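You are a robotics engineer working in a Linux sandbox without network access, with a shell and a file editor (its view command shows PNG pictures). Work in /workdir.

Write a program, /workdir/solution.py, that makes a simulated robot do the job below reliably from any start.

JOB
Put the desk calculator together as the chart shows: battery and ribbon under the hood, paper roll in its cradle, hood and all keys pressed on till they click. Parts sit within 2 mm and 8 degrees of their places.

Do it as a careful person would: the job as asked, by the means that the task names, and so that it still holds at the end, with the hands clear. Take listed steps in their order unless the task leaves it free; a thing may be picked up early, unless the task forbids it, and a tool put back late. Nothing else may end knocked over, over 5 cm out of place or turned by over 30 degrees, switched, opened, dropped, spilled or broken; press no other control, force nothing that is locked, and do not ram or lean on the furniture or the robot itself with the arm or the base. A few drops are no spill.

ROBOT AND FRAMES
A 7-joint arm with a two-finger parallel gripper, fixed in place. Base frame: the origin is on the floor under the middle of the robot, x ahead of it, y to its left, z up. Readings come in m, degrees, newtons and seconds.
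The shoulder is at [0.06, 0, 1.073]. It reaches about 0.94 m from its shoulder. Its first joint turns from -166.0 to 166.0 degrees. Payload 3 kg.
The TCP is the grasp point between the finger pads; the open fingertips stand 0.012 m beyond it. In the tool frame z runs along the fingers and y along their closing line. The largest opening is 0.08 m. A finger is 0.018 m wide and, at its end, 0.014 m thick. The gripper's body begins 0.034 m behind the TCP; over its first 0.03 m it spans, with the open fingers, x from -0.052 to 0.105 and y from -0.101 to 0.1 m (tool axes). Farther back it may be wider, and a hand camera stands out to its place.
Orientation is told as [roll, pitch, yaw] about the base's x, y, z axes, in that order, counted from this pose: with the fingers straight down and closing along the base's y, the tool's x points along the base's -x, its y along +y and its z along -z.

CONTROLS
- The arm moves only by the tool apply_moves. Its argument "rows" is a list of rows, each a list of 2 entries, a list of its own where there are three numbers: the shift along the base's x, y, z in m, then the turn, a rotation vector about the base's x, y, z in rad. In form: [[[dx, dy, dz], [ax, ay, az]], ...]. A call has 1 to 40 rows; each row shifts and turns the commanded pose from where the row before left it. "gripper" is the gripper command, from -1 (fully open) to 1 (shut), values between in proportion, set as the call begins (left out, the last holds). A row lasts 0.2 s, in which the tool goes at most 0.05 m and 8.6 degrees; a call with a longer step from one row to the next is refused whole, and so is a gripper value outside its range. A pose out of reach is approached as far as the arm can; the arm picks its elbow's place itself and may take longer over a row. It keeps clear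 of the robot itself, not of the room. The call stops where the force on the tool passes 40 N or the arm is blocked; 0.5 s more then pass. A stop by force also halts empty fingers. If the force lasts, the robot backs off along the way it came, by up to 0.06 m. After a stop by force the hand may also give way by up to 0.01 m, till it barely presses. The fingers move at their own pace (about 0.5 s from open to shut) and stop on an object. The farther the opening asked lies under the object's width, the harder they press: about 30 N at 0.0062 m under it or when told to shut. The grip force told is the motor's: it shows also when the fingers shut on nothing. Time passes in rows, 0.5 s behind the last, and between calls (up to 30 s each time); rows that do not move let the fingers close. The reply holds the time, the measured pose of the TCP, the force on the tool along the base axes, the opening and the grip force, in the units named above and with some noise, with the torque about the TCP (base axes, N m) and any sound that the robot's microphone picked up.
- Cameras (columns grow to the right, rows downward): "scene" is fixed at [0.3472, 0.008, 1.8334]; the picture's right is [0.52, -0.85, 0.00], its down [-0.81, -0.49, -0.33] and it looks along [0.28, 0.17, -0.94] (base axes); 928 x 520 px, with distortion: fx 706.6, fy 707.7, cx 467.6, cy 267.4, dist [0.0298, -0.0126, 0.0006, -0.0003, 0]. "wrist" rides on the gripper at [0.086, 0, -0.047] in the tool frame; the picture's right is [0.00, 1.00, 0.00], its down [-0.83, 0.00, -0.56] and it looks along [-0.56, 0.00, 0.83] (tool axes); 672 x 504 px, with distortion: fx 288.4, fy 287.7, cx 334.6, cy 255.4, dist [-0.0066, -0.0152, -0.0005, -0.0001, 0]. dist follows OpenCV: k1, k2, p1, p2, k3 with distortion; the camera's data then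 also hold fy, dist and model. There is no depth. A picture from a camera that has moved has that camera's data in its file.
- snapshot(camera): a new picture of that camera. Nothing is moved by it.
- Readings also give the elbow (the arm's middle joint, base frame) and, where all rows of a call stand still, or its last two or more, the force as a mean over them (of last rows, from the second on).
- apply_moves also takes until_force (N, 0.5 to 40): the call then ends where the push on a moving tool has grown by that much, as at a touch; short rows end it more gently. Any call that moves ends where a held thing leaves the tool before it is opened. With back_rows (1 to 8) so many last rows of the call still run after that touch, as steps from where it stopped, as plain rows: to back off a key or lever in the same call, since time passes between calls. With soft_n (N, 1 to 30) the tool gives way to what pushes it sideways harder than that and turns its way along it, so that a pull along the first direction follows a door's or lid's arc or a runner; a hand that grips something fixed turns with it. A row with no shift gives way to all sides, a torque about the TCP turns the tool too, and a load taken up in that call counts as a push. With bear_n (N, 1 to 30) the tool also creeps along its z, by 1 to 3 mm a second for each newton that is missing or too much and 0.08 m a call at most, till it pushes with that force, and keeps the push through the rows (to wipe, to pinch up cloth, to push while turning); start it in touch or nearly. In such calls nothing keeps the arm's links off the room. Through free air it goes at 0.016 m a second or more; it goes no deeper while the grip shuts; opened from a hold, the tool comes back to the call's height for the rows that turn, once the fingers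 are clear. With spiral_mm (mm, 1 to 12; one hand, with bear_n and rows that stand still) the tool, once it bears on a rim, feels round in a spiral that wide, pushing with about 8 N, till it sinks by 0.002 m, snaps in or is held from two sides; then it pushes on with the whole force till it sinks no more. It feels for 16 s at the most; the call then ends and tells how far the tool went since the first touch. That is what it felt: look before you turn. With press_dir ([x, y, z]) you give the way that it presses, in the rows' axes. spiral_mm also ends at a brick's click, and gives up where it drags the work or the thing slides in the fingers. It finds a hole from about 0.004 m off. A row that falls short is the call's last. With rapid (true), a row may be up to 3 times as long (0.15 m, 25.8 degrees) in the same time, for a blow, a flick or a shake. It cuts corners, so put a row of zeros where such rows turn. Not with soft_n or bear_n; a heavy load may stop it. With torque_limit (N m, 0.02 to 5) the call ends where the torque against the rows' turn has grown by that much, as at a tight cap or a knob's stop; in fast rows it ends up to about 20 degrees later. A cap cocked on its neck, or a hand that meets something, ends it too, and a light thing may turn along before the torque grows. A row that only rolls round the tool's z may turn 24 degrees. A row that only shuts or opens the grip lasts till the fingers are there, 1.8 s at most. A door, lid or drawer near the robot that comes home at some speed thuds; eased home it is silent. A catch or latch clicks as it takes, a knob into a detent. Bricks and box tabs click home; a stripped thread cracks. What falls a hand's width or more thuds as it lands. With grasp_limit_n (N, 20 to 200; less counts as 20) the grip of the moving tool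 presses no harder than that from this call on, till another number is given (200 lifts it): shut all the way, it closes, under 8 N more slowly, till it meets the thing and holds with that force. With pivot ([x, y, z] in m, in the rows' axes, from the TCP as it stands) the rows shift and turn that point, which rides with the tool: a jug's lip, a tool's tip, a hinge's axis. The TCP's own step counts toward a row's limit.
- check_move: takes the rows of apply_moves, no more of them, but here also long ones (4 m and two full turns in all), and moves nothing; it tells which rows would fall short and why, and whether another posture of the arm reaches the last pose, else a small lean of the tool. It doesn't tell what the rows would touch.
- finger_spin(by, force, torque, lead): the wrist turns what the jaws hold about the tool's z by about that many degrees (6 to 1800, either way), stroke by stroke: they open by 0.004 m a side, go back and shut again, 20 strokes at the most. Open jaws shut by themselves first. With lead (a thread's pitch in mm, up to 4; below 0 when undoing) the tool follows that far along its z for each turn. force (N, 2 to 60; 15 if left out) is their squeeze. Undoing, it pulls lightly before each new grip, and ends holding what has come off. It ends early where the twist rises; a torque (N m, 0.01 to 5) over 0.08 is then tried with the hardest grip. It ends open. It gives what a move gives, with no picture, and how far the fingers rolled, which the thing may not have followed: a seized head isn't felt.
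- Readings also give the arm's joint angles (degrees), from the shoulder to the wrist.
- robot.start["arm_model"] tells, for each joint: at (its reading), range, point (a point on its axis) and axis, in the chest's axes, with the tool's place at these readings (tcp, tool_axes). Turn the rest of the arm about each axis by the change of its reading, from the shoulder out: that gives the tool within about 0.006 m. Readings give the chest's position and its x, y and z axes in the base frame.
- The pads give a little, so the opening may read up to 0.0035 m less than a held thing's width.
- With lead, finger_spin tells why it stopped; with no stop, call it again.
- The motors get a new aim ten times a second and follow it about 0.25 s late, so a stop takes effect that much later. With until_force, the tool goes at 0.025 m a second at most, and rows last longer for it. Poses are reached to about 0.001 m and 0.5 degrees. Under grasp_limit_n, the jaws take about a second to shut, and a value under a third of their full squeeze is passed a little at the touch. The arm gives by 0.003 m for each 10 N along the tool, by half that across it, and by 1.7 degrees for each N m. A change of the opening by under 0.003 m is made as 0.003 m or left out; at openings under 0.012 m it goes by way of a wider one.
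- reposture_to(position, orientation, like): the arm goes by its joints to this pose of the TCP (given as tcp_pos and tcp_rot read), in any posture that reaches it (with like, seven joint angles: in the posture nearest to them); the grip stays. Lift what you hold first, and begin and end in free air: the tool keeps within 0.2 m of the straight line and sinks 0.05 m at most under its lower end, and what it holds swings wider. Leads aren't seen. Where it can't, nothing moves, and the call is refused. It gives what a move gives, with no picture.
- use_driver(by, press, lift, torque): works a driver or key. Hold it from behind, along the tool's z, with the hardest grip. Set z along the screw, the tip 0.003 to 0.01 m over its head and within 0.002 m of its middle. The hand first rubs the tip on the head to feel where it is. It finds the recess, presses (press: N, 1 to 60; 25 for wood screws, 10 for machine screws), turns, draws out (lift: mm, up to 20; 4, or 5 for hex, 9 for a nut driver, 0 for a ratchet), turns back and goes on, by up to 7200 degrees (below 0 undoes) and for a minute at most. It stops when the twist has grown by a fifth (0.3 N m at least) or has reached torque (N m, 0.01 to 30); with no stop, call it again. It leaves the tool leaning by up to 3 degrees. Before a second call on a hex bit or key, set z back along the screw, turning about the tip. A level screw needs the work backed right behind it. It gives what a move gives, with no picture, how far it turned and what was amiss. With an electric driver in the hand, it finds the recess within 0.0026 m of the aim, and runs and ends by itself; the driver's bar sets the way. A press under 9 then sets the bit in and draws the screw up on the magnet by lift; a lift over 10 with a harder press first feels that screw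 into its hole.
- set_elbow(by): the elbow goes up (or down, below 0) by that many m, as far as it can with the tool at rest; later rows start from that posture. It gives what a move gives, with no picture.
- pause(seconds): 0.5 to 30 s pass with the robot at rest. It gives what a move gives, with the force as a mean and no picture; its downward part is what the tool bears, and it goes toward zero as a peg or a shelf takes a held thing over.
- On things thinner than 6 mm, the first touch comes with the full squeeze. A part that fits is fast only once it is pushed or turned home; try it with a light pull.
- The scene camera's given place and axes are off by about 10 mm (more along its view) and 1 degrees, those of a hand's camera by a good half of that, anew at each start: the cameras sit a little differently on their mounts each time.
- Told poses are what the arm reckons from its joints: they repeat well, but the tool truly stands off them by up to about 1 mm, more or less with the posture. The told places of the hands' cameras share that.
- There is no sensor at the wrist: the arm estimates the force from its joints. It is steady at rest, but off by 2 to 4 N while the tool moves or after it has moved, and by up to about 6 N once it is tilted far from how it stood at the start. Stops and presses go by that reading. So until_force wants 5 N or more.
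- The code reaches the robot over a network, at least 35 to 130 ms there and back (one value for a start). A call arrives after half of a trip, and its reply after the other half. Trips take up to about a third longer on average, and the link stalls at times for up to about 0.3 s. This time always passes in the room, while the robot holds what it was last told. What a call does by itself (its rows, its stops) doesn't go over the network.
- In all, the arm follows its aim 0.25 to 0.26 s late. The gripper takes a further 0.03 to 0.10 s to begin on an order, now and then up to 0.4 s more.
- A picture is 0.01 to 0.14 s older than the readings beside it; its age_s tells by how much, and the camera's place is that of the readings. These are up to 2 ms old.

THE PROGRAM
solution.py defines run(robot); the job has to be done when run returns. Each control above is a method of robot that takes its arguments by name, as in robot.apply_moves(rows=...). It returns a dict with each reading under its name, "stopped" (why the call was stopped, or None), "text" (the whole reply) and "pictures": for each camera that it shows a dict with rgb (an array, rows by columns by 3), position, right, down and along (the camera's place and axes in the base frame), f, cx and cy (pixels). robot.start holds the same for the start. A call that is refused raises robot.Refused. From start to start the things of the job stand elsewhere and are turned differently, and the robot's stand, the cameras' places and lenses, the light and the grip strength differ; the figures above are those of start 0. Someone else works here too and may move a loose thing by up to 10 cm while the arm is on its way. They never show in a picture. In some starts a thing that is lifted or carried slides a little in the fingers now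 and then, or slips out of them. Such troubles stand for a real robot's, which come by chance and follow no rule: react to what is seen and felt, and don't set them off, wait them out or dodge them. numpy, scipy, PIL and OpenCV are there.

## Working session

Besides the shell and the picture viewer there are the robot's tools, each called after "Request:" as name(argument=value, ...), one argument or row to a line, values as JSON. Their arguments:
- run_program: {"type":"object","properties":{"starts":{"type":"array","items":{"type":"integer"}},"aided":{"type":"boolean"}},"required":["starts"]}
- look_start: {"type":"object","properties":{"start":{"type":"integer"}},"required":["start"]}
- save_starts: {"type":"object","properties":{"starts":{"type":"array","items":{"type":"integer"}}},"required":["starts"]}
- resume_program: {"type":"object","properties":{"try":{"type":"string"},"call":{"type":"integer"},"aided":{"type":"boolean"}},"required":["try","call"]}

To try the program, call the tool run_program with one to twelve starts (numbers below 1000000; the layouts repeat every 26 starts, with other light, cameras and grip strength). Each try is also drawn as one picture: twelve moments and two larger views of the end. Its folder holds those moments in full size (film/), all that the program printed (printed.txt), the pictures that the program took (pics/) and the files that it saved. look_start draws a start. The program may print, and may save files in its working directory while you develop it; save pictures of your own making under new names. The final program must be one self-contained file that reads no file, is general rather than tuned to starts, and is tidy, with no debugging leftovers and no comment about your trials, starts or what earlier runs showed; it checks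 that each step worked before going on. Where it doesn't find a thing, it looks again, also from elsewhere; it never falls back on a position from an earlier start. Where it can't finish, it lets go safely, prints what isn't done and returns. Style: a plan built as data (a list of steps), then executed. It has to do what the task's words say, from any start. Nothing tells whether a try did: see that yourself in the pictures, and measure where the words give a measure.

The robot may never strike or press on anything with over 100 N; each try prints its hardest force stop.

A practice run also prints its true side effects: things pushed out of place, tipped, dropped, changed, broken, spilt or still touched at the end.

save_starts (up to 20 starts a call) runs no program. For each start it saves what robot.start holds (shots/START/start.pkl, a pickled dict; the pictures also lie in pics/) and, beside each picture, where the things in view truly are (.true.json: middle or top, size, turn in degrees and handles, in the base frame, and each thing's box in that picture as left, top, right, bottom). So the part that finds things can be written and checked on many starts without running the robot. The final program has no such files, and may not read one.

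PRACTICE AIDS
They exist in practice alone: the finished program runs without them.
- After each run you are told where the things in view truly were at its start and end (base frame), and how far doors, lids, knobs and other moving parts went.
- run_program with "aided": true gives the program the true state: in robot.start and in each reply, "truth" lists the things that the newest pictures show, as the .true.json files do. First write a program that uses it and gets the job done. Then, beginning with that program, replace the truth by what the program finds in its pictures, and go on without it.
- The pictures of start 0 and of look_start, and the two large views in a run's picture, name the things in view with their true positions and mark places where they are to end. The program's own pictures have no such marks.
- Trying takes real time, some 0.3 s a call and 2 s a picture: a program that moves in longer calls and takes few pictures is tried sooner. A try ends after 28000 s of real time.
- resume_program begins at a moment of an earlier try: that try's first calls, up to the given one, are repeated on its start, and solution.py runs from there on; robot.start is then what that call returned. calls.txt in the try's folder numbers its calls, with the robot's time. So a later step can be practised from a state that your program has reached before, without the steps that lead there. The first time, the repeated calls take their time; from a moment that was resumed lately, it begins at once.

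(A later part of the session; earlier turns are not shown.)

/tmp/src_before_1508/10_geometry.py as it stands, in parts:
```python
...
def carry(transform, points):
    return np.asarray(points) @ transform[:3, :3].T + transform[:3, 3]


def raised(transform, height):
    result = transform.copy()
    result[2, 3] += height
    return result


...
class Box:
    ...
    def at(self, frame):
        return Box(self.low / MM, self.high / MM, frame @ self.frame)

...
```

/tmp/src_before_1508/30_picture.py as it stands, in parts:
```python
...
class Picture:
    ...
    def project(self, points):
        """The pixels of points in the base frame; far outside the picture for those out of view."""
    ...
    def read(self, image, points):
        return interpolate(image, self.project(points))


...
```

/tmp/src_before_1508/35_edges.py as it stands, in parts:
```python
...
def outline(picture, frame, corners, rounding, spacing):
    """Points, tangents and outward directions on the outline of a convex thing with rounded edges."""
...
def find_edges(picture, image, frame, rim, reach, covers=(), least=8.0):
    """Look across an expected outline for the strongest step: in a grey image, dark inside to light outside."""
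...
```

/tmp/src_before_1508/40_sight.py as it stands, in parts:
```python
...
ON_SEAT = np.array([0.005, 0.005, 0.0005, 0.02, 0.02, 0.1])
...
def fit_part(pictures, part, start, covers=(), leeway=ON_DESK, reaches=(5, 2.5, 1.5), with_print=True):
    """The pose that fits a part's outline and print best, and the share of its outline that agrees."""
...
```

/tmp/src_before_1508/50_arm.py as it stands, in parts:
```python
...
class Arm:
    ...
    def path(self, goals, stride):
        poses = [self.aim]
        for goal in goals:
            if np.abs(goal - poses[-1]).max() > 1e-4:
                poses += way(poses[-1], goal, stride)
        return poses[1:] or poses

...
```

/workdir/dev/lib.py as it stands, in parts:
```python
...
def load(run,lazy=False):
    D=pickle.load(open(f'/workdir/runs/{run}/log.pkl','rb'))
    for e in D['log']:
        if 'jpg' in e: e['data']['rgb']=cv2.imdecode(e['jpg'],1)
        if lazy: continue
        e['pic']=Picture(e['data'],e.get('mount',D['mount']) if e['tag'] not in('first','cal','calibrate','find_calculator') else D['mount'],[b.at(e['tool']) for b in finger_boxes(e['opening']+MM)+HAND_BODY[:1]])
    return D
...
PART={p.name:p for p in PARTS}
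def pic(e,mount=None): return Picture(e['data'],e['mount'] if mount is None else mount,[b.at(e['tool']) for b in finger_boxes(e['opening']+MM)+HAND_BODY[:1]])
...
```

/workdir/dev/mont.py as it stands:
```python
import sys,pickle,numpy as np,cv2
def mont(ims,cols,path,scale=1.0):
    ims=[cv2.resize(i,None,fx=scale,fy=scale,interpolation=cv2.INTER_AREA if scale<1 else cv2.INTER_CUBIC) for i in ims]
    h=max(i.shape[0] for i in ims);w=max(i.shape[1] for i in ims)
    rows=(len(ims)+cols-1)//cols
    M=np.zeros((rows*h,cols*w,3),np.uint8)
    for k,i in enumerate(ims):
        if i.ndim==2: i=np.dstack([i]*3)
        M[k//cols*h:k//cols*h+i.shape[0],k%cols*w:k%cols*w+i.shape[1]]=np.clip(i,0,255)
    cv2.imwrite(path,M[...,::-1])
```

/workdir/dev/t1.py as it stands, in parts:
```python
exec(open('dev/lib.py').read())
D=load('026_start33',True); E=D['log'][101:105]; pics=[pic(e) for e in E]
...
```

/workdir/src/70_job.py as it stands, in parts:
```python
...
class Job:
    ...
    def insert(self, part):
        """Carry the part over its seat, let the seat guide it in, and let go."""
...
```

```bash
cd /workdir && grep -n "install:hood" runs/028_start52/dev.txt | head -2; awk '/install:hood/{f=1} f{print; n++} n>110{exit}' runs/028_start52/dev.txt | cut -c1-200
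```

```text
222: install:hood real 349
 install:hood real 349
  pick:hood real 349
   approach:hood real 349
     -> plan_grip ('[0.00 0.00 24.70 | 0.0 0.0 -90.0]', 'seat', 63, 6)
   #138 t222 n11 op63  [341.67 -44.66 125.88 | 0.1 0.2 96.6] e(-0.0 -0.6 0.0) w62.9 F(-0 1 0) q(-1 -0 -53)  
   #139 look 51
     -> notice hood:0.92 0:0.98 2:0.97 4:0.94 8:0.97
   #140 t225 n4   [343.48 -56.95 65.30 | 0.1 0.2 96.6] e(-0.0 -0.4 -0.1) w62.9 F(-0 1 0) q(-2 0 -54)  
   #141 look 52
     -> examine ('hood', 0.92, '[-0.02 0.01 -0.26 | -0.0 0.0 -0.1]')
     -> examine ('hood', 0.92, '[-0.02 0.08 0.00 | -0.0 0.0 -0.0]')
   #142 t226 n1   [343.93 -56.55 52.50 | 0.0 0.1 96.6] e(0.3 0.1 0.4) w62.9 F(0 -1 1) q(-2 0 -54)  
   #143 t228 n8  uf [343.75 -56.81 25.70 | 0.1 0.2 96.6] e(0.1 -0.1 -0.4) w62.9 F(0 0 1) q(-2 0 -54)  
   #144 t230 n1 op0  [343.75 -56.81 25.80 | 0.1 0.2 96.6] e(0.1 -0.2 -0.3) w51.1 F(0 0 2) q(-2 0 -54)  
     -> pick [0.00 0.15 24.39 | 0.0 0.0 -90.0]True
  insert:hood real 360
   #145 t235 n20   [64.80 -39.94 82.83 | -0.1 0.1 90.0] e(-0.2 0.2 -0.6) w51.1 F(0 -0 1) q(17 -0 -29)  
   #146 look 53
     -> fit_part ('[-0.20 0.26 -0.21 | -0.0 -0.0 0.2]', 0.82, -0.05)
     -> fit_calculator ('[0.21 -0.38 0.40 | 0.0 -0.0 0.1]', 0.91, 52)
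   #147 t236 n1   [64.78 -39.60 72.41 | -0.1 0.1 89.9] e(0.0 0.3 0.0) w51.1 F(0 2 0) q(17 -0 -29)  
   #148 t238 n9  uf [64.86 -40.25 62.01 | -0.1 0.1 89.9] e(0.1 -0.3 0.6) w51.1 F(1 1 3) q(17 -0 -29)  
   #149 t239 n1 op58  [64.72 -40.11 60.91 | -0.1 0.1 89.9] e(-0.0 -0.2 -0.5) w57.7 F(1 2 2) q(17 -0 -29)  
   #150 t240 n4   [64.58 -40.36 116.41 | -0.1 0.1 89.9] e(-0.1 -0.5 -0.0) w57.7 F(0 0 1) q(17 0 -29)  
  inspect:hood real 374
   #151 look 54
     -> fit_calculator ('[-0.05 0.16 -0.13 | 0.0 0.0 -0.1]', 0.98, 101)
     -> fit_part ('[-0.42 0.32 0.79 | 1.8 0.4 0.8]', 0.27, 0.03)
     -> seen_near_seat ('hood', False)
   study:hood real 375
   #152 t244 n18 op80  [48.17 -30.15 150.71 | -0.3 -0.0 -26.9] e(0.7 0.1 0.3) w79.9 F(0 0 0) q(35 -18 84)  
   #153 look 55
   #154 t248 n14 op80  [55.02 -57.73 150.37 | -0.3 0.1 61.1] e(-0.3 -0.3 -0.1) w79.9 F(1 2 -0) q(23 -7 -2)  
   #155 look 56
   #156 t252 n14 op80  [82.54 -49.96 150.59 | -0.1 0.2 149.4] e(0.1 -0.4 0.1) w79.9 F(-1 1 0) q(9 7 -88)  
   #157 look 57
   #158 t255 n15 op80  [74.55 -22.51 150.03 | 0.0 0.0 -118.8] e(-0.0 -0.2 -0.4) w79.9 F(-0 -1 -1) q(-2 20 -172)  
   #159 look 58
     -> notice 0:0.90 ST:0.92 6:0.93 8:0.86 00:0.74
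     -> hunt [('0.20', '[650.93 196.60 859.96 | 1.0 -61.7 -45.2]'), ('0.15', '[634.60 203.11 892.06 | -46.1 -35.3 -172.3]'), ('0.14', '[687.88 157.19 891.99 | -45.1 -34.5 18.1]')]
     -> study (False, '[662.89 182.14 817.89 | 0.1 0.1 -44.3]', 'None')
   find:hood real 404
   #160 t273 n26 op80  [65.08 -39.42 169.75 | -0.3 -0.0 61.4] e(0.2 0.4 -0.4) w79.9 F(0 1 -1) q(21 -5 -2)  
   #161 look 59
     -> notice 0:0.89 8:0.82 ST:0.85 6:0.92
   #162 t277 n13 op80  [64.58 -39.77 170.15 | -0.1 -0.0 -18.8] e(-0.3 0.1 -0.0) w79.9 F(-0 1 -1) q(33 -18 74)  
   #163 look 60
     -> notice 3:0.82 ST:0.96
   #164 t284 n24 op80  [65.14 -40.20 170.05 | 0.0 0.3 141.4] e(0.2 -0.4 -0.1) w79.9 F(-0 1 -0) q(13 4 -79)  
   #165 look 61
     -> notice 6:0.94 ST:0.88
   #166 t288 n13 op80  [64.79 -39.84 170.05 | -0.1 0.2 -138.9] e(-0.1 -0.0 -0.1) w79.9 F(0 1 0) q(2 17 -155)  
   #167 look 62
     -> notice 8:0.81 ST:0.91
    track_down:hood real 432
     -> hunt [('0.53', '[568.51 47.62 807.06 | 2.9 -87.6 -137.6]'), ('0.52', '[587.49 27.70 805.84 | -8.9 -84.9 -126.8]'), ('0.42', '[792.63 275.62 870.31 | 86.8 1.5 -39.0]')]
     study:hood real 444
   #168 t307 n37 op80  [76.49 -176.17 127.12 | 0.1 0.1 -37.4] e(0.3 -0.1 -0.0) w79.9 F(1 2 0) q(24 -15 87)  
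   #169 look 63
   #170 t310 n14 op80  [79.03 -203.77 127.37 | -0.4 0.0 50.5] e(0.0 0.4 0.2) w79.9 F(-0 1 0) q(14 -8 -1)  
   #171 look 64
   #172 t314 n14 op80  [107.34 -201.53 127.21 | -0.1 0.3 138.5] e(0.2 -0.1 -0.0) w79.9 F(0 2 -0) q(9 -5 -91)  
   #173 look 65
   #174 t318 n15 op80  [104.10 -173.49 127.05 | 0.0 -0.1 -129.3] e(-0.3 -0.3 -0.1) w79.9 F(-1 1 0) q(-0 6 -178)  
   #175 look 66
     -> notice 8:0.91 0:0.94 ST:0.90
     -> hunt [('0.33', '[562.95 82.52 844.96 | -0.1 17.9 -134.9]'), ('0.28', '[588.47 78.44 841.08 | 5.7 87.9 -129.2]'), ('0.28', '[609.37 60.16 835.96 | 0.0 80.3 -134.8]')]
     -> study (False, '[568.51 47.62 807.06 | 2.9 -87.6 -137.6]', 'None')
     study:hood real 505
   #176 t343 n39 op80  [104.49 -176.61 126.26 | -0.0 -0.1 -39.6] e(-0.0 -0.2 -0.3) w79.9 F(-0 -0 1) q(31 -25 84)  
   #177 look 67
   #178 t346 n14 op80  [106.46 -204.63 127.12 | -0.0 0.0 48.4] e(0.3 0.0 0.5) w79.9 F(-0 2 0) q(19 -15 -3)  
   #179 look 68
   #180 t350 n14 op80  [134.27 -203.16 126.35 | 0.0 0.3 136.0] e(-0.1 -0.2 -0.3) w79.9 F(1 -0 -0) q(8 -6 -91)  
   #181 look 69
   #182 t354 n15 op80  [132.66 -174.36 126.90 | 0.0 0.1 -131.8] e(-0.1 0.4 0.3) w79.9 F(1 0 1) q(-0 4 -179)  
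   #183 look 70
     -> notice 0:0.96 ST:0.94 8:0.90
     -> hunt [('0.38', '[618.07 52.36 834.87 | -11.4 84.2 -146.6]'), ('0.35', '[612.30 8.59 827.75 | -2.1 -66.2 -133.2]'), ('0.35', '[567.53 51.12 854.77 | 6.5 -89.0 -141.3]')]
     -> study (False, '[587.49 27.70 805.84 | -8.9 -84.9 -126.8]', 'None')
     study:hood real 575
   #184 t378 n36 op80  [75.34 113.36 210.28 | -0.3 -0.2 -24.0] e(-0.0 0.2 0.2) w79.9 F(-0 1 -0) q(36 -27 82)  
   #185 look 71
   #186 t382 n14 op80  [84.49 86.85 190.14 | -0.2 0.3 64.3] e(-0.3 0.4 0.0) w79.9 F(0 1 1) q(30 -15 -5)  
   #187 look 72
   #188 t385 n14 op80  [111.46 95.47 190.07 | 0.1 0.1 152.8] e(-0.0 -0.4 -0.1) w79.9 F(-1 1 0) q(18 0 -90)  
   #189 look 73
   #190 t389 n15 op80  [97.18 112.35 210.32 | -0.1 -0.2 -115.6] e(-0.0 -0.1 0.2) w79.9 F(2 0 0) q(12 15 -176)  
   #191 look 74
     -> notice 6:0.86
     -> hunt [('0.37', '[786.33 286.45 885.09 | -60.2 -1.4 137.9]'), ('0.36', '[774.27 298.15 886.49 | -60.3 -0.4 136.1]'), ('0.34', '[816.77 298.99 858.27 | -59.4 1.8 134.6]')]
     -> study (False, '[792.63 275.62 870.31 | 86.8 1.5 -39.0]', 'None')
    survey:hood real 636
   #192 t406 n22 op80  [-349.48 50.97 169.29 | -0.5 0.2 99.6] e(0.1 -0.1 0.0) w79.9 F(1 1 1) q(56 -1 0)  
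   #193 look 75
   #194 t408 n6 op80  [-354.14 -68.78 169.10 | 0.0 0.0 102.4] e(-0.1 0.1 -0.4) w79.9 F(0 1 1) q(57 1 0)  
   #195 look 76
   #196 t410 n7 op80  [-214.04 -74.22 169.71 | 0.0 0.1 87.3] e(0.1 -0.2 0.0) w79.9 F(2 1 0) q(48 -5 -0)  
   #197 look 77
   #198 t412 n6 op80  [-209.45 45.45 169.60 | 0.0 0.1 87.3] e(0.3 -0.4 0.1) w79.9 F(0 1 -0) q(47 -4 -1)  
   #199 look 78
   #200 t415 n10 op80  [-36.98 -141.01 170.29 | -0.2 -0.1 65.8] e(-0.5 -0.3 0.2) w79.9 F(1 0 1) q(35 -14 0)  
   #201 look 79
   #202 t417 n9 op80  [165.55 -88.15 170.38 | -0.4 0.1 51.2] e(-0.0 -0.0 0.1) w79.9 F(0 1 -1) q(26 -21 -7)  
   #203 look 80
   #204 t419 n6 op80  [169.36 31.46 170.17 | -0.2 -0.1 56.4] e(-0.7 -0.3 0.1) w79.9 F(1 1 0) q(24 -17 -6)  
   #205 look 81
   #206 t421 n6 op80  [286.30 -11.08 170.11 | -0.3 -0.1 47.8] e(-0.1 -0.2 -0.2) w79.9 F(0 0 0) q(13 -17 -5)  
   #207 look 82
   #208 t423 n5 op80  [314.98 -93.41 170.11 | -0.2 -0.1 41.8] e(-0.5 0.3 -0.4) w79.9 F(-0 1 0) q(13 -22 -8)  
   #209 look 83
```

```bash
cd /workdir && ls runs/028_start52 runs/028_start52/pics | head -30; ls runs/028_start52/pics | wc -l; tail -5 runs/028_start52/dev.txt | cut -c1-200; grep -h -B1 "seen_near_seat ('hood'" runs/02[4-8]_start*/dev.txt | grep fit_part | cut -c1-100
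```

```text
runs/028_start52:
calls.txt
dev.txt
film
film.png
pics
printed.txt
solution.py

runs/028_start52/pics:
000_scene.json
000_scene.png
000_wrist.json
000_wrist.png
002_scene.json
002_scene.png
004_wrist.json
004_wrist.png
007_wrist.json
007_wrist.png
009_wrist.json
009_wrist.png
012_wrist.json
012_wrist.png
014_wrist.json
014_wrist.png
016_wrist.json
016_wrist.png
019_wrist.json
019_wrist.png
270
   #314 look 130
   #315 t920 n5 op80  [390.26 -120.28 141.17 | -0.3 0.3 116.7] e(-0.1 0.1 0.5) w79.9 F(0 1 1) q(-2 -10 -83)  
   #316 look 131
     -> notice C:0.95 0:0.93 8:0.96 00:0.89 5:0.89 ADD:0.90 2:0.90 3:0.94 ST:0.90 9:0.87 roll:0.99 4:0.93 7:0.96 1:0.90 6:0.84
     track_down:hood real 1873
     -> fit_part ('[-0.34 -0.77 1.02 | 1.0 0.3 0.4]', 0.67, -0.04)
     -> fit_part ('[-0.18 -0.34 0.12 | 0.5 0.7 0.5]', 0.84, -0.16)
     -> fit_part ('[0.84 -1.93 -0.19 | 0.6 0.3 -0.1]', 0.75, -0.04)
     -> fit_part ('[-0.21 0.22 -0.45 | 1.0 1.6 0.3]', 0.82, -0.02)
     -> fit_part ('[0.34 0.15 0.39 | 2.4 -0.1 0.1]', 0.5, -0.07)
     -> fit_part ('[0.84 0.93 -0.39 | -0.6 -0.9 -0.3]', 0.75, -0.1)
     -> fit_part ('[-0.06 -0.04 0.85 | 0.9 0.1 0.3]', 0.56, -0.09)
     -> fit_part ('[-0.12 0.09 0.36 | 2.7 0.8 0.9]', 0.46, 0.15)
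     -> fit_part ('[0.56 0.18 0.04 | 0.4 -0.5 0.5]', 0.8, -0.11)
     -> fit_part ('[0.12 -0.19 0.76 | 0.4 0.2 0.7]', 0.5, -0.03)
     -> fit_part ('[0.46 -0.41 -0.14 | -0.4 -0.0 -0.2]', 0.73, 0.02)
     -> fit_part ('[0.97 0.97 -0.55 | 0.2 -1.4 -0.1]', 0.74, -0.1)
     -> fit_part ('[-0.06 -0.46 0.20 | -0.4 0.1 -0.1]', 0.56, 0.04)
     -> fit_part ('[-0.22 -0.46 0.88 | 1.2 0.1 0.1]', 0.58, -0.06)
     -> fit_part ('[0.09 -1.00 -0.14 | -0.4 0.7 -0.2]', 0.79, -0.0)
     -> fit_part ('[-0.09 -0.02 -0.04 | 1.2 0.4 0.3]', 0.54, 0.08)
     -> fit_part ('[0.13 -0.08 -0.10 | 0.9 0.7 0.5]', 0.88, -0.07)
     -> fit_part ('[-0.13 -0.24 0.30 | -0.2 -0.2 0.2]', 0.73, -0.03)
     -> fit_part ('[-0.25 -0.02 0.94 | 1.0 0.3 0.4]', 0.69, -0.08)
     -> fit_part ('[-0.42 0.32 0.79 | 1.8 0.4 0.8]', 0.27, 0.03)
```

```bash
cd /workdir && python3 -c "
import sys; sys.path.insert(0,'dev')
from mont import mont
import cv2
ims=[cv2.imread('runs/028_start52/pics/%03d_wrist.png'%i) for i in (146,151,153,155,157,159)]
print([None if i is None else i.shape for i in ims])
mont(ims,3,'/tmp/a.png',0.9)
"; ls runs/028_start52/pics | sed -n 100,130p | tr '\n' ' '
```

```text
[(504, 672, 3), None, None, None, (504, 672, 3), None]
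144_wrist.png 146_wrist.json 146_wrist.png 152_wrist.json 152_wrist.png 157_wrist.json 157_wrist.png 163_wrist.json 163_wrist.png 165_wrist.json 165_wrist.png 167_wrist.json 167_wrist.png 173_wrist.json 173_wrist.png 179_wrist.json 179_wrist.png 181_wrist.json 181_wrist.png 183_wrist.json 183_wrist.png 186_wrist.json 186_wrist.png 188_wrist.json 188_wrist.png 191_wrist.json 191_wrist.png 193_wrist.json 193_wrist.png 195_wrist.json 195_wrist.png [ WARN:0@0.027] global loadsave.cpp:275 findDecoder imread_('runs/028_start52/pics/151_wrist.png'): can't open/read file: check file path/integrity
[ WARN:0@0.027] global loadsave.cpp:275 findDecoder imread_('runs/028_start52/pics/153_wrist.png'): can't open/read file: check file path/integrity
[ WARN:0@0.027] global loadsave.cpp:275 findDecoder imread_('runs/028_start52/pics/155_wrist.png'): can't open/read file: check file path/integrity
[ WARN:0@0.038] global loadsave.cpp:275 findDecoder imread_('runs/028_start52/pics/159_wrist.png'): can't open/read file: check file path/integrity
Traceback (most recent call last):
  File "<string>", line 7, in <module>
    mont(ims,3,'/tmp/a.png',0.9)
    ~~~~^^^^^^^^^^^^^^^^^^^^^^^^
  File "/workdir/dev/mont.py", line 3, in mont
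    ims=[cv2.resize(i,None,fx=scale,fy=scale,interpolation=cv2.INTER_AREA if scale<1 else cv2.INTER_CUBIC) for i in ims]
         ~~~~~~~~~~^^^^^^^^^^^^^^^^^^^^^^^^^^^^^^^^^^^^^^^^^^^^^^^^^^^^^^^^^^^^^^^^^^^^^^^^^^^^^^^^^^^^^^^
cv2.error: OpenCV(4.12.0) /io/opencv/modules/imgproc/src/resize.cpp:4208: error: (-215:Assertion failed) !ssize.empty() in function 'resize'
```

```bash
cd /workdir && python3 -c "
import sys,glob; sys.path.insert(0,'dev')
from mont import mont
import cv2
fs=sorted(glob.glob('runs/028_start52/pics/*_wrist.png'))[1:]
print(fs[53:59])
ims=[cv2.imread(f) for f in fs[53:59]]
mont(ims,3,'/tmp/a.png',0.9)
"
```

```text
['runs/028_start52/pics/173_wrist.png', 'runs/028_start52/pics/179_wrist.png', 'runs/028_start52/pics/181_wrist.png', 'runs/028_start52/pics/183_wrist.png', 'runs/028_start52/pics/186_wrist.png', 'runs/028_start52/pics/188_wrist.png']
```

View /tmp/a.png

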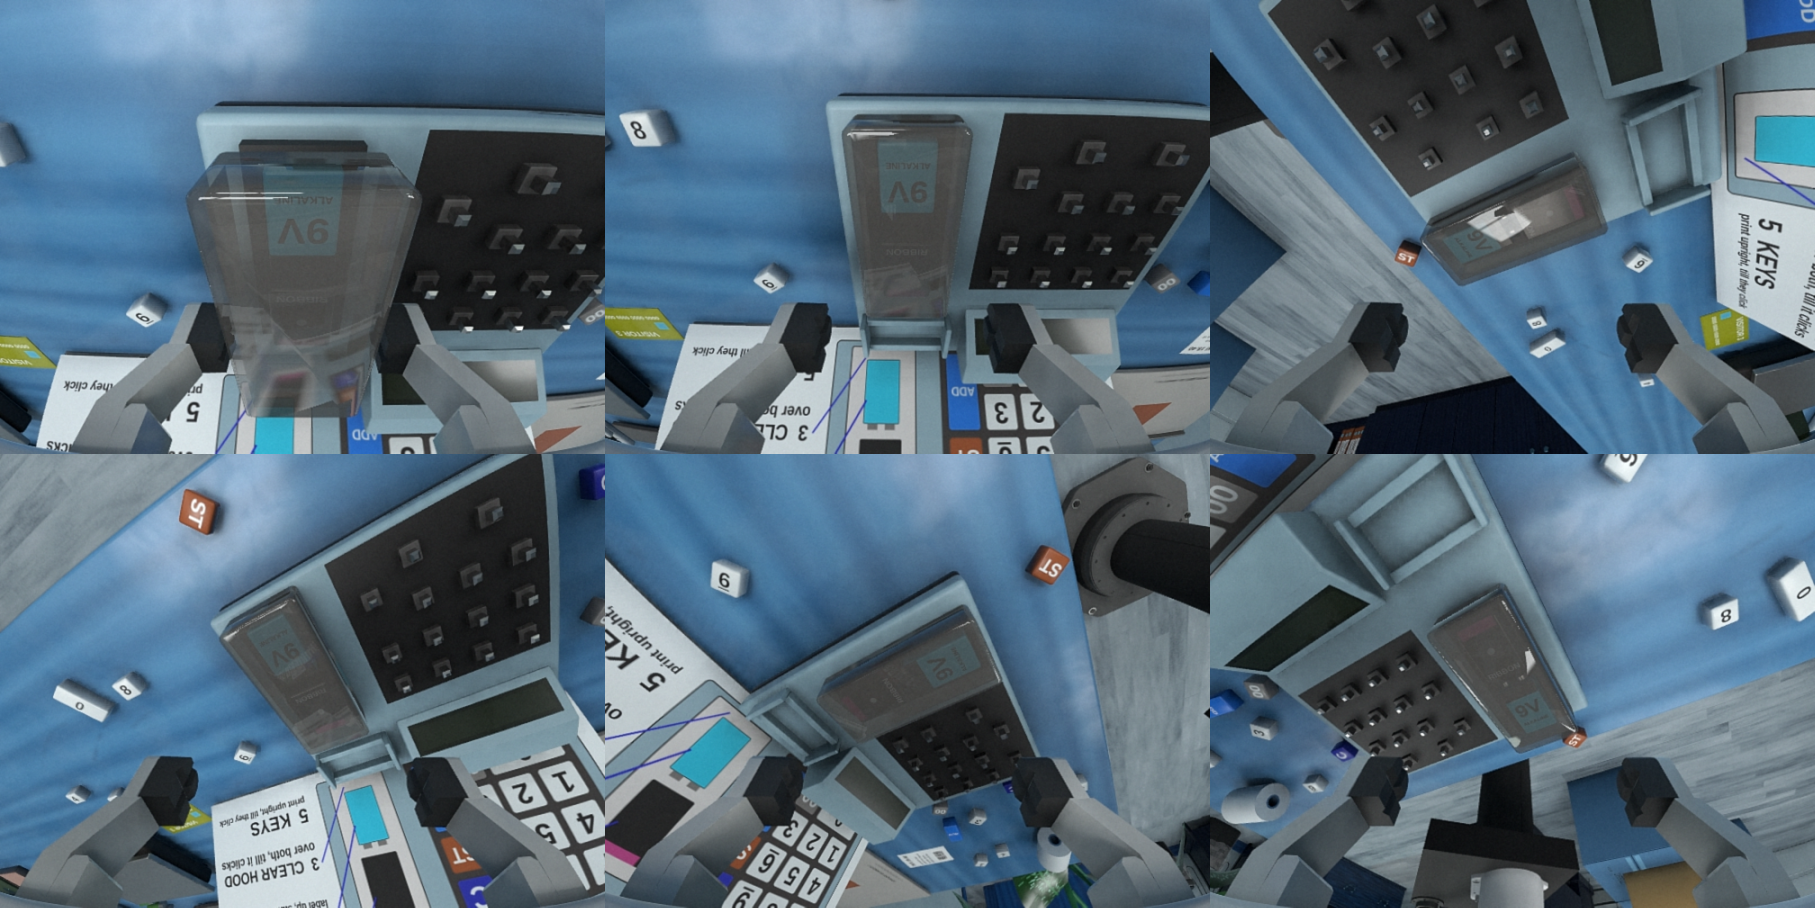

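```bash
cd /workdir && cat dev/mont.py; cat > dev/t2.py <<'EOF'
exec(open('dev/lib.py').read())
import re
# hood on seat: draw expected outline and found edges, for runs with logs
ims=[]
for run in sys.argv[1:]:
    D=load(run,True)
    for i,e in enumerate(D['log']):
        if e['tag'].endswith('inspect:hood') or (e['tag'].endswith('press:hood')):
            P=pic(e); part=PART['hood']; seat=e['calc']@part.seat
            cov=[PART[n].box.at(e['calc']@PART[n].seat) for n in e['seated']]
            f,s=fit_part([P],part,raised(seat,part.rest),cov,ON_SEAT)
            im=cv2.resize(e['data']['rgb'],None,fx=2,fy=2,interpolation=cv2.INTER_CUBIC)
            rim=outline(P,seat,part.hull,part.rounding,part.size.sum()/30)
            E=find_edges(P,P.off_wood,seat,rim,2.5,cov)
            for u in P.project(carry(seat,rim[0])): cv2.circle(im,tuple(int(v) for v in u*2+0.5),2,(255,0,0),-1)
            for u in E.pixels: cv2.circle(im,tuple(int(v) for v in u*2+0.5),2,(0,255,0),-1)
            c=P.project(carry(seat,[0,0,0.013]))*2
            im=cv2.getRectSubPix(im,(460,640),tuple(map(float,c))); cv2.putText(im,'%s %.2f'%(run[4:],s),(5,20),0,0.7,(0,255,0),2)
            ims.append(im); break
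mont(ims,4,'/tmp/a.png',1)
EOF
for r in runs/028_start4[1-9] runs/028_start5[01]; do [ -f $r/log.pkl ] && echo -n "$(basename $r) "; done; python3 dev/t2.py 028_start41 028_start42 028_start43 028_start44 028_start47 028_start48 028_start49 028_start50
```

```text
import sys,pickle,numpy as np,cv2
def mont(ims,cols,path,scale=1.0):
    ims=[cv2.resize(i,None,fx=scale,fy=scale,interpolation=cv2.INTER_AREA if scale<1 else cv2.INTER_CUBIC) for i in ims]
    h=max(i.shape[0] for i in ims);w=max(i.shape[1] for i in ims)
    rows=(len(ims)+cols-1)//cols
    M=np.zeros((rows*h,cols*w,3),np.uint8)
    for k,i in enumerate(ims):
        if i.ndim==2: i=np.dstack([i]*3)
        M[k//cols*h:k//cols*h+i.shape[0],k%cols*w:k%cols*w+i.shape[1]]=np.clip(i,0,255)
    cv2.imwrite(path,M[...,::-1])
028_start41 028_start42 028_start43 028_start44 028_start47 028_start48 028_start49 028_start50 028_start51 
```

View /tmp/a.png

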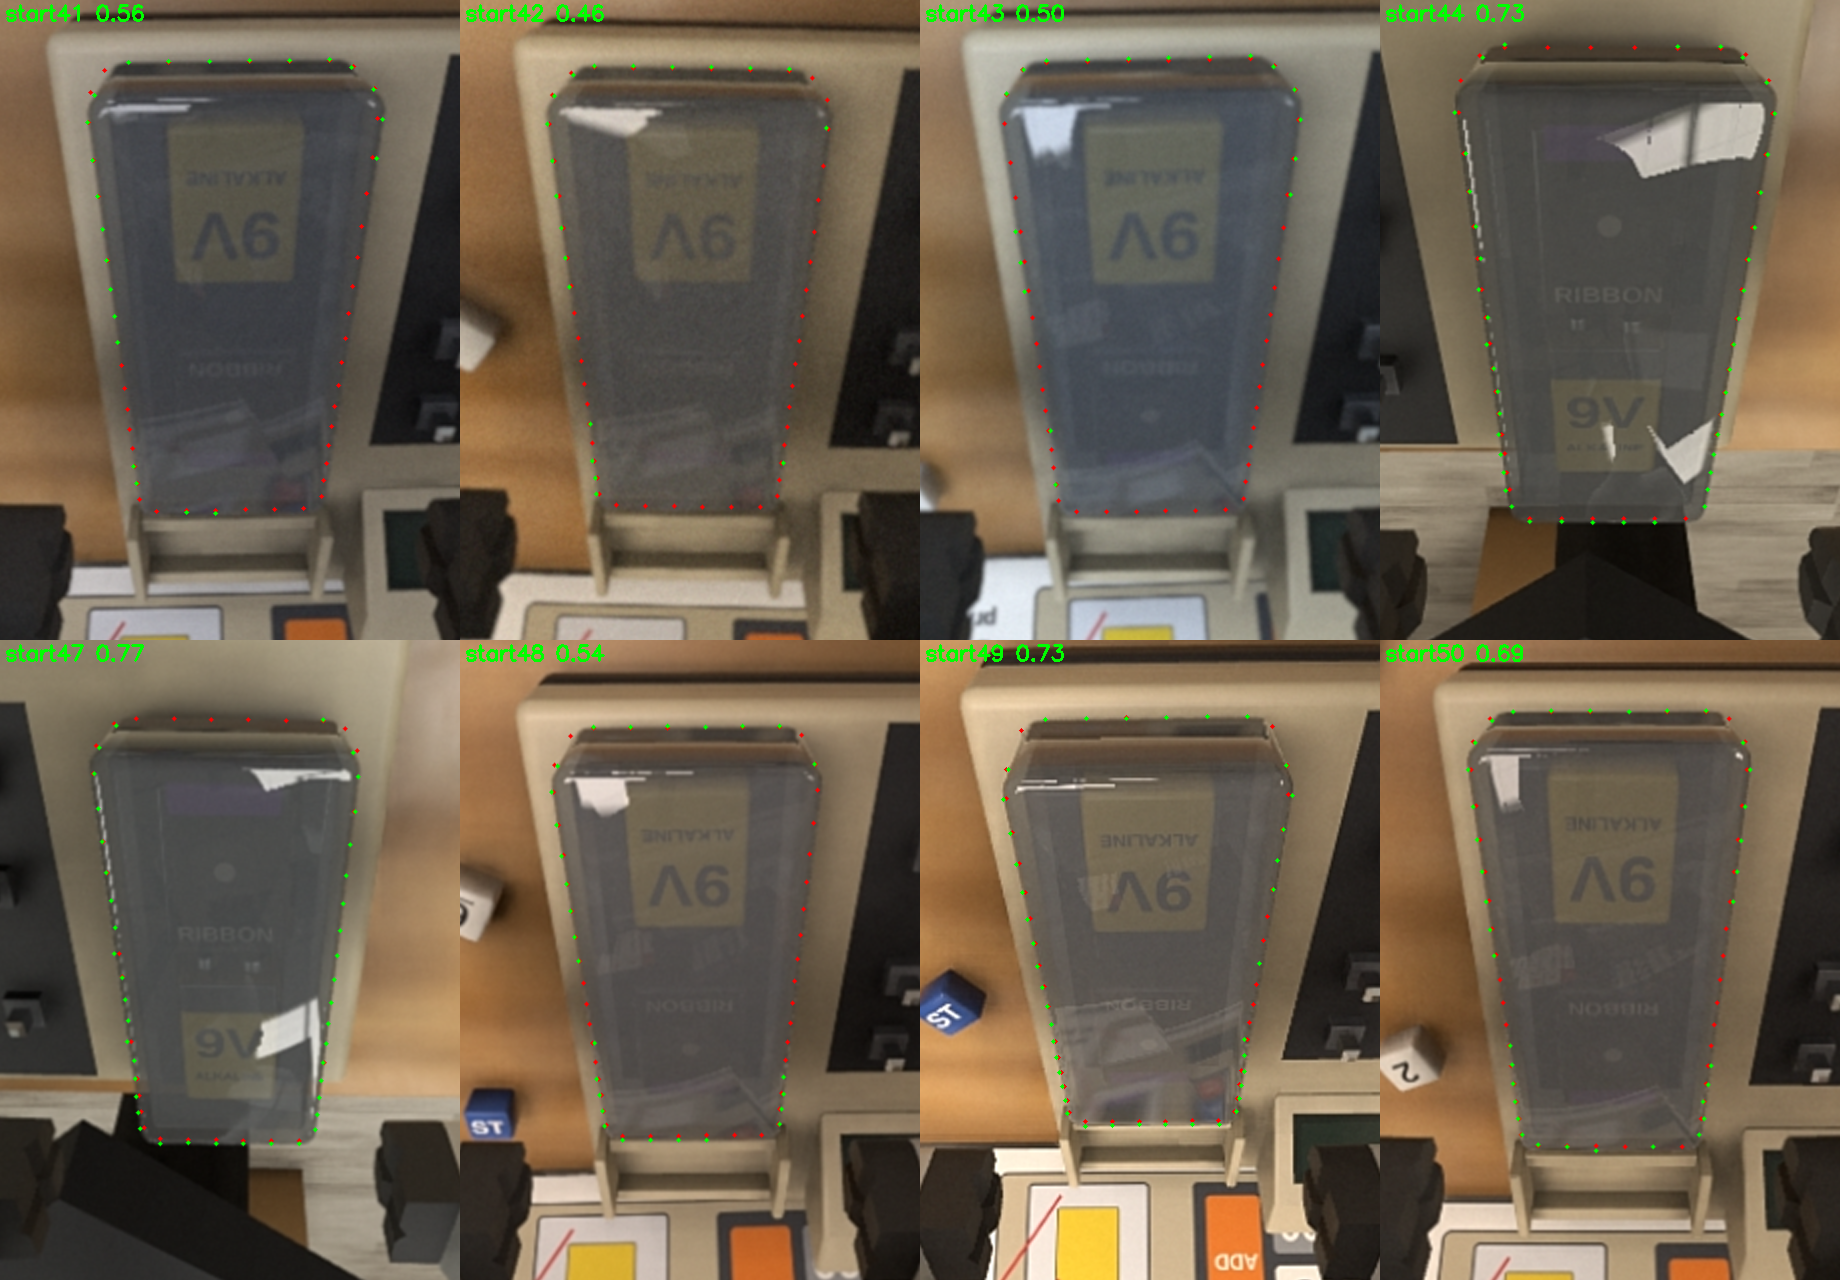

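```bash
cd /workdir && cat > dev/t3.py <<'EOF'
exec(open('dev/lib.py').read())
import os
# share on seat with off_wood vs rgb edges; negative control: hood/roll not yet there
for run in sorted(os.listdir('runs')):
    if run[:3] not in('027','028') or not os.path.exists(f'runs/{run}/log.pkl'): continue
    D=load(run,True); out=[]
    for name,tags in (('hood',('inspect:hood','inspect:ribbon')),('roll',('inspect:roll','inspect:hood'))):
      for tag in tags:
        for i,e in enumerate(D['log']):
          if e['tag'].endswith(tag):
            P=pic(e); part=PART[name]; seat=e['calc']@part.seat
            cov=[PART[n].box.at(e['calc']@PART[n].seat) for n in e['seated']]
            f,s=fit_part([P],part,raised(seat,part.rest),cov,ON_SEAT)
            P.off_wood=P.rgb*0.7
            g,t=fit_part([P],part,raised(seat,part.rest),cov,ON_SEAT)
            out.append('%s %.2f/%.2f'%(name if tag.endswith(name) else 'no',s,t)+(' (%.1f %.1f)(%.1f %.1f)'%(*(inv(seat)@f)[:2,3]*1e3,*(inv(seat)@g)[:2,3]*1e3) if tag.endswith(name) else '')); break
    print(run,' | '.join(out))
EOF
python3 dev/t3.py
```

```text
027_start33 hood 0.67/0.79 (-0.4 -0.8)(-0.4 -0.8) | no 0.09/0.17 | roll 0.94/0.96 (-0.1 0.3)(-0.2 0.3) | no 0.24/0.35
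027_start36 hood 0.79/0.77 (0.4 0.3)(0.0 0.4) | no 0.12/0.25 | roll 0.81/0.85 (0.4 0.6)(0.4 0.7) | no 0.55/0.04
027_start40 hood 0.46/0.81 (-0.1 0.1)(0.2 -0.2) | no 0.06/0.17 | roll 0.98/0.98 (-0.5 0.7)(-0.5 0.7) | no 0.24/0.28
028_start41 hood 0.56/0.85 (-0.6 -0.1)(-0.3 -0.2) | no 0.11/0.16 | roll 0.81/0.85 (-0.4 1.3)(-0.4 1.3) | no 0.17/0.24
028_start42 hood 0.46/0.60 (-0.4 0.0)(-0.5 -0.2) | no 0.06/0.12 | roll 0.85/0.89 (0.4 0.6)(0.4 0.6) | no 0.19/0.28
028_start43 hood 0.50/0.77 (-0.2 -0.5)(-0.1 -0.6) | no 0.06/0.14 | roll 0.85/0.89 (-0.4 0.7)(-0.4 0.7) | no 0.19/0.24
028_start44 hood 0.73/0.71 (0.1 0.5)(0.3 -0.6) | no 0.23/0.27 | roll 0.87/0.96 (-0.1 0.4)(-0.1 0.4) | no 0.00/0.00
028_start47 hood 0.77/0.75 (-0.3 -0.7)(-0.4 0.5) | no 0.14/0.17 | roll 0.96/0.96 (0.3 0.1)(0.3 0.1) | no 0.08/0.04
028_start48 hood 0.54/0.75 (-0.0 -0.1)(-0.3 -0.5) | no 0.21/0.08 | roll 0.88/0.90 (0.0 0.9)(-0.2 1.0) | no 0.35/0.35
028_start49 hood 0.73/0.92 (-0.0 -0.3)(-0.1 -0.3) | no 0.08/0.21 | roll 0.67/0.63 (0.2 1.8)(0.1 1.6) | no 0.37/0.37
028_start50 hood 0.69/0.81 (-0.3 -0.1)(-0.2 -0.2) | no 0.10/0.15 | roll 0.50/0.54 (0.1 0.8)(0.1 0.8) | no 0.19/0.26
028_start51 
```

```bash
cd /workdir && grep -n "survey\|track_down\|hunt\|DROPPED\|TROUBLE" runs/028_start43/dev.txt | cut -c1-220 | tail -50
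```

```text
673:     TROUBLE install:7 test drop
735:   DROPPED 8
736:     TROUBLE install:8 test drop
753:   track_down:8 real 1452
754:     -> hunt [('0.68', '[613.13 364.80 829.29 | -179.1 -0.2 19.6]'), ('0.38', '[635.63 490.72 824.07 | -121.1 -7.5 -52.5]'), ('0.00', '[551.70 348.70 833.10 | 0.0 0.0 45.0]')]
765:     -> hunt [('0.62', '[612.61 364.57 829.56 | -178.6 -1.9 20.2]'), ('0.31', '[593.46 346.36 849.97 | -17.2 -70.7 -52.8]'), ('0.31', '[610.94 372.81 855.79 | -50.0 88.4 85.5]')]
767:   survey:8 real 1523
791:    track_down:8 real 1590
792:     -> hunt [('0.84', '[612.27 364.75 829.48 | 179.2 -2.4 19.7]'), ('0.54', '[792.75 337.93 825.83 | -114.3 -5.8 -51.4]'), ('0.51', '[425.56 695.92 795.25 | -175.7 -2.2 39.3]')]
803:     -> hunt [('0.59', '[612.60 364.66 829.39 | -179.8 -3.6 20.6]'), ('0.39', '[611.05 372.91 855.66 | 89.2 2.3 -134.7]'), ('0.31', '[590.31 357.79 848.87 | -92.5 -88.3 -151.0]')]
815:     -> hunt [('0.52', '[795.89 347.22 815.35 | -80.8 -1.0 -42.9]'), ('0.49', '[814.96 327.74 810.69 | -85.1 -13.8 -43.6]'), ('0.49', '[817.32 362.52 861.98 | -178.2 54.8 48.4]')]
827:     -> hunt [('0.47', '[436.60 681.95 795.83 | -173.8 21.1 -46.7]'), ('0.47', '[421.68 696.41 794.52 | -166.3 16.6 -140.3]'), ('0.44', '[450.23 713.25 792.52 | -177.4 60.0 41.4]')]
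854:    track_down:8 real 2325
855:     -> hunt [('0.68', '[824.43 327.87 814.06 | -91.1 -10.1 36.6]'), ('0.64', '[612.22 364.97 829.35 | 178.4 -3.7 19.7]'), ('0.55', '[429.36 679.36 790.42 | -99.4 0.3 -49.9]')]
868:     -> hunt [('0.55', '[796.28 346.72 815.42 | -78.9 4.6 -41.6]'), ('0.52', '[815.82 349.05 826.72 | -149.8 23.4 94.7]'), ('0.51', '[824.28 348.38 853.96 | -92.7 -58.1 -28.3]')]
880:     -> hunt [('0.62', '[612.67 364.66 829.68 | -178.5 -2.7 20.0]'), ('0.44', '[596.80 349.88 847.43 | -178.0 54.1 -43.2]'), ('0.28', '[603.68 389.92 851.38 | 83.8 -1.5 -49.5]')]
892:     -> hunt [('0.52', '[441.72 690.03 788.00 | 23.5 85.7 -115.7]'), ('0.50', '[434.60 698.27 787.87 | 85.5 -4.1 -49.0]'), ('0.42', '[441.58 705.58 794.92 | 166.0 64.4 28.6]')]
927:     survey:8 real 2623
951:      track_down:8 real 2687
952:     -> hunt [('0.86', '[612.38 364.45 829.71 | 178.6 -2.2 19.7]'), ('0.65', '[550.31 347.85 836.33 | 179.2 2.0 44.8]'), ('0.61', '[794.77 339.72 824.16 | -113.4 -6.6 -54.5]')]
965:     -> hunt [('0.65', '[612.55 364.64 829.91 | -178.2 -2.0 20.4]'), ('0.35', '[611.03 372.95 855.83 | 89.0 2.9 -134.1]'), ('0.29', '[593.50 346.49 849.54 | -28.9 -72.4 -41.1]')]
977:     -> hunt [('0.41', '[526.63 322.39 849.43 | -174.0 11.8 43.3]'), ('0.38', '[562.00 357.09 843.67 | 174.5 41.6 -138.3]'), ('0.36', '[554.24 350.38 847.68 | -176.4 9.9 43.0]')]
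989:     -> hunt [('0.64', '[798.99 345.07 814.22 | -77.4 -0.2 -40.7]'), ('0.49', '[812.58 328.22 817.04 | -127.0 68.1 -78.6]'), ('0.43', '[811.27 368.08 861.88 | 171.4 54.7 37.8]')]
1016:      track_down:8 real 2926
1017:     -> hunt [('0.68', '[612.27 364.69 829.25 | 178.9 -4.5 19.3]'), ('0.68', '[824.38 327.79 813.99 | -90.8 -9.2 35.1]'), ('0.55', '[429.30 678.94 790.60 | -101.5 -0.1 -49.5]')]
1030:     -> hunt [('0.60', '[612.76 364.52 829.90 | -178.8 -0.3 20.1]'), ('0.33', '[592.14 385.72 848.37 | 88.9 60.0 41.6]'), ('0.31', '[590.47 357.79 848.52 | -79.0 -85.8 -165.6]')]
1042:     -> hunt [('0.58', '[794.96 348.57 814.92 | -77.3 2.8 -41.9]'), ('0.51', '[806.47 336.11 816.45 | -88.3 0.5 -42.9]'), ('0.47', '[816.10 326.79 816.87 | -89.9 2.1 -43.0]')]
1054:     -> hunt [('0.53', '[442.37 689.98 786.15 | 79.1 -0.8 -50.8]'), ('0.51', '[434.80 698.25 787.55 | 85.6 -3.3 -48.8]'), ('0.43', '[450.08 708.96 804.87 | 90.3 -34.6 -49.0]')]
1081:      track_down:8 real 3209
1082:     -> hunt [('0.67', '[612.27 364.73 829.30 | 178.5 -4.4 19.4]'), ('0.65', '[798.42 349.07 812.79 | -91.0 8.3 -109.9]'), ('0.63', '[436.61 684.90 793.84 | -178.1 4.6 40.7]')]
1093:     -> hunt [('0.62', '[612.60 364.67 829.46 | -179.6 -1.5 20.1]'), ('0.38', '[610.93 372.87 855.50 | 89.2 3.9 -134.1]'), ('0.30', '[593.40 346.65 848.71 | -20.3 -73.9 -49.8]')]
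1105:     -> hunt [('0.66', '[795.87 347.65 814.63 | -78.2 0.0 -42.7]'), ('0.47', '[815.14 326.55 815.27 | -100.4 58.9 -50.4]'), ('0.46', '[823.15 348.60 854.24 | -87.2 -56.7 -38.3]')]
1117:     -> hunt [('0.58', '[797.53 346.05 814.46 | -78.5 1.6 -42.5]'), ('0.55', '[776.14 366.29 815.09 | -79.3 -2.2 -39.6]'), ('0.47', '[814.57 327.16 814.81 | -99.1 58.0 -54.1]')]
1132:     track_down:8 real 3452
1133:     -> hunt [('0.60', '[823.51 235.74 793.71 | -179.3 0.5 61.7]'), ('0.52', '[903.00 243.08 791.72 | -179.8 5.1 47.5]'), ('0.44', '[889.67 247.85 793.69 | -165.6 5.9 47.7]')]
1144:     -> hunt [('0.29', '[821.33 230.95 806.18 | -145.1 48.7 20.6]'), ('0.17', '[841.20 246.35 842.99 | -94.0 1.4 -42.2]'), ('0.16', '[817.13 250.68 802.90 | 85.6 77.3 -27.9]')]
1156:     -> hunt [('0.48', '[891.10 258.64 791.48 | -173.1 2.0 47.7]'), ('0.42', '[881.89 223.77 808.39 | -87.5 -0.5 -41.8]'), ('0.42', '[890.87 215.59 803.71 | -92.6 -53.8 -39.7]')]
1168:     -> hunt [('0.47', '[890.85 259.21 791.54 | -176.3 2.4 47.6]'), ('0.47', '[901.79 243.29 791.86 | -177.8 3.7 47.7]'), ('0.43', '[868.34 248.31 787.02 | -96.0 -1.5 -131.5]')]
1170:     survey:8 real 3583
1196:  File "solution.py", line 1351, in survey
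1211:    self.survey(part)
1215:  File "solution.py", line 1351, in survey
1241:    self.survey(part)
1245:  File "solution.py", line 1351, in survey
1275:    self.survey(part)
1279:  File "solution.py", line 1351, in survey
1317:    self.survey(part)
1321:  File "solution.py", line 1351, in survey
1370:    self.survey(part)
1374:  File "solution.py", line 1351, in survey
```

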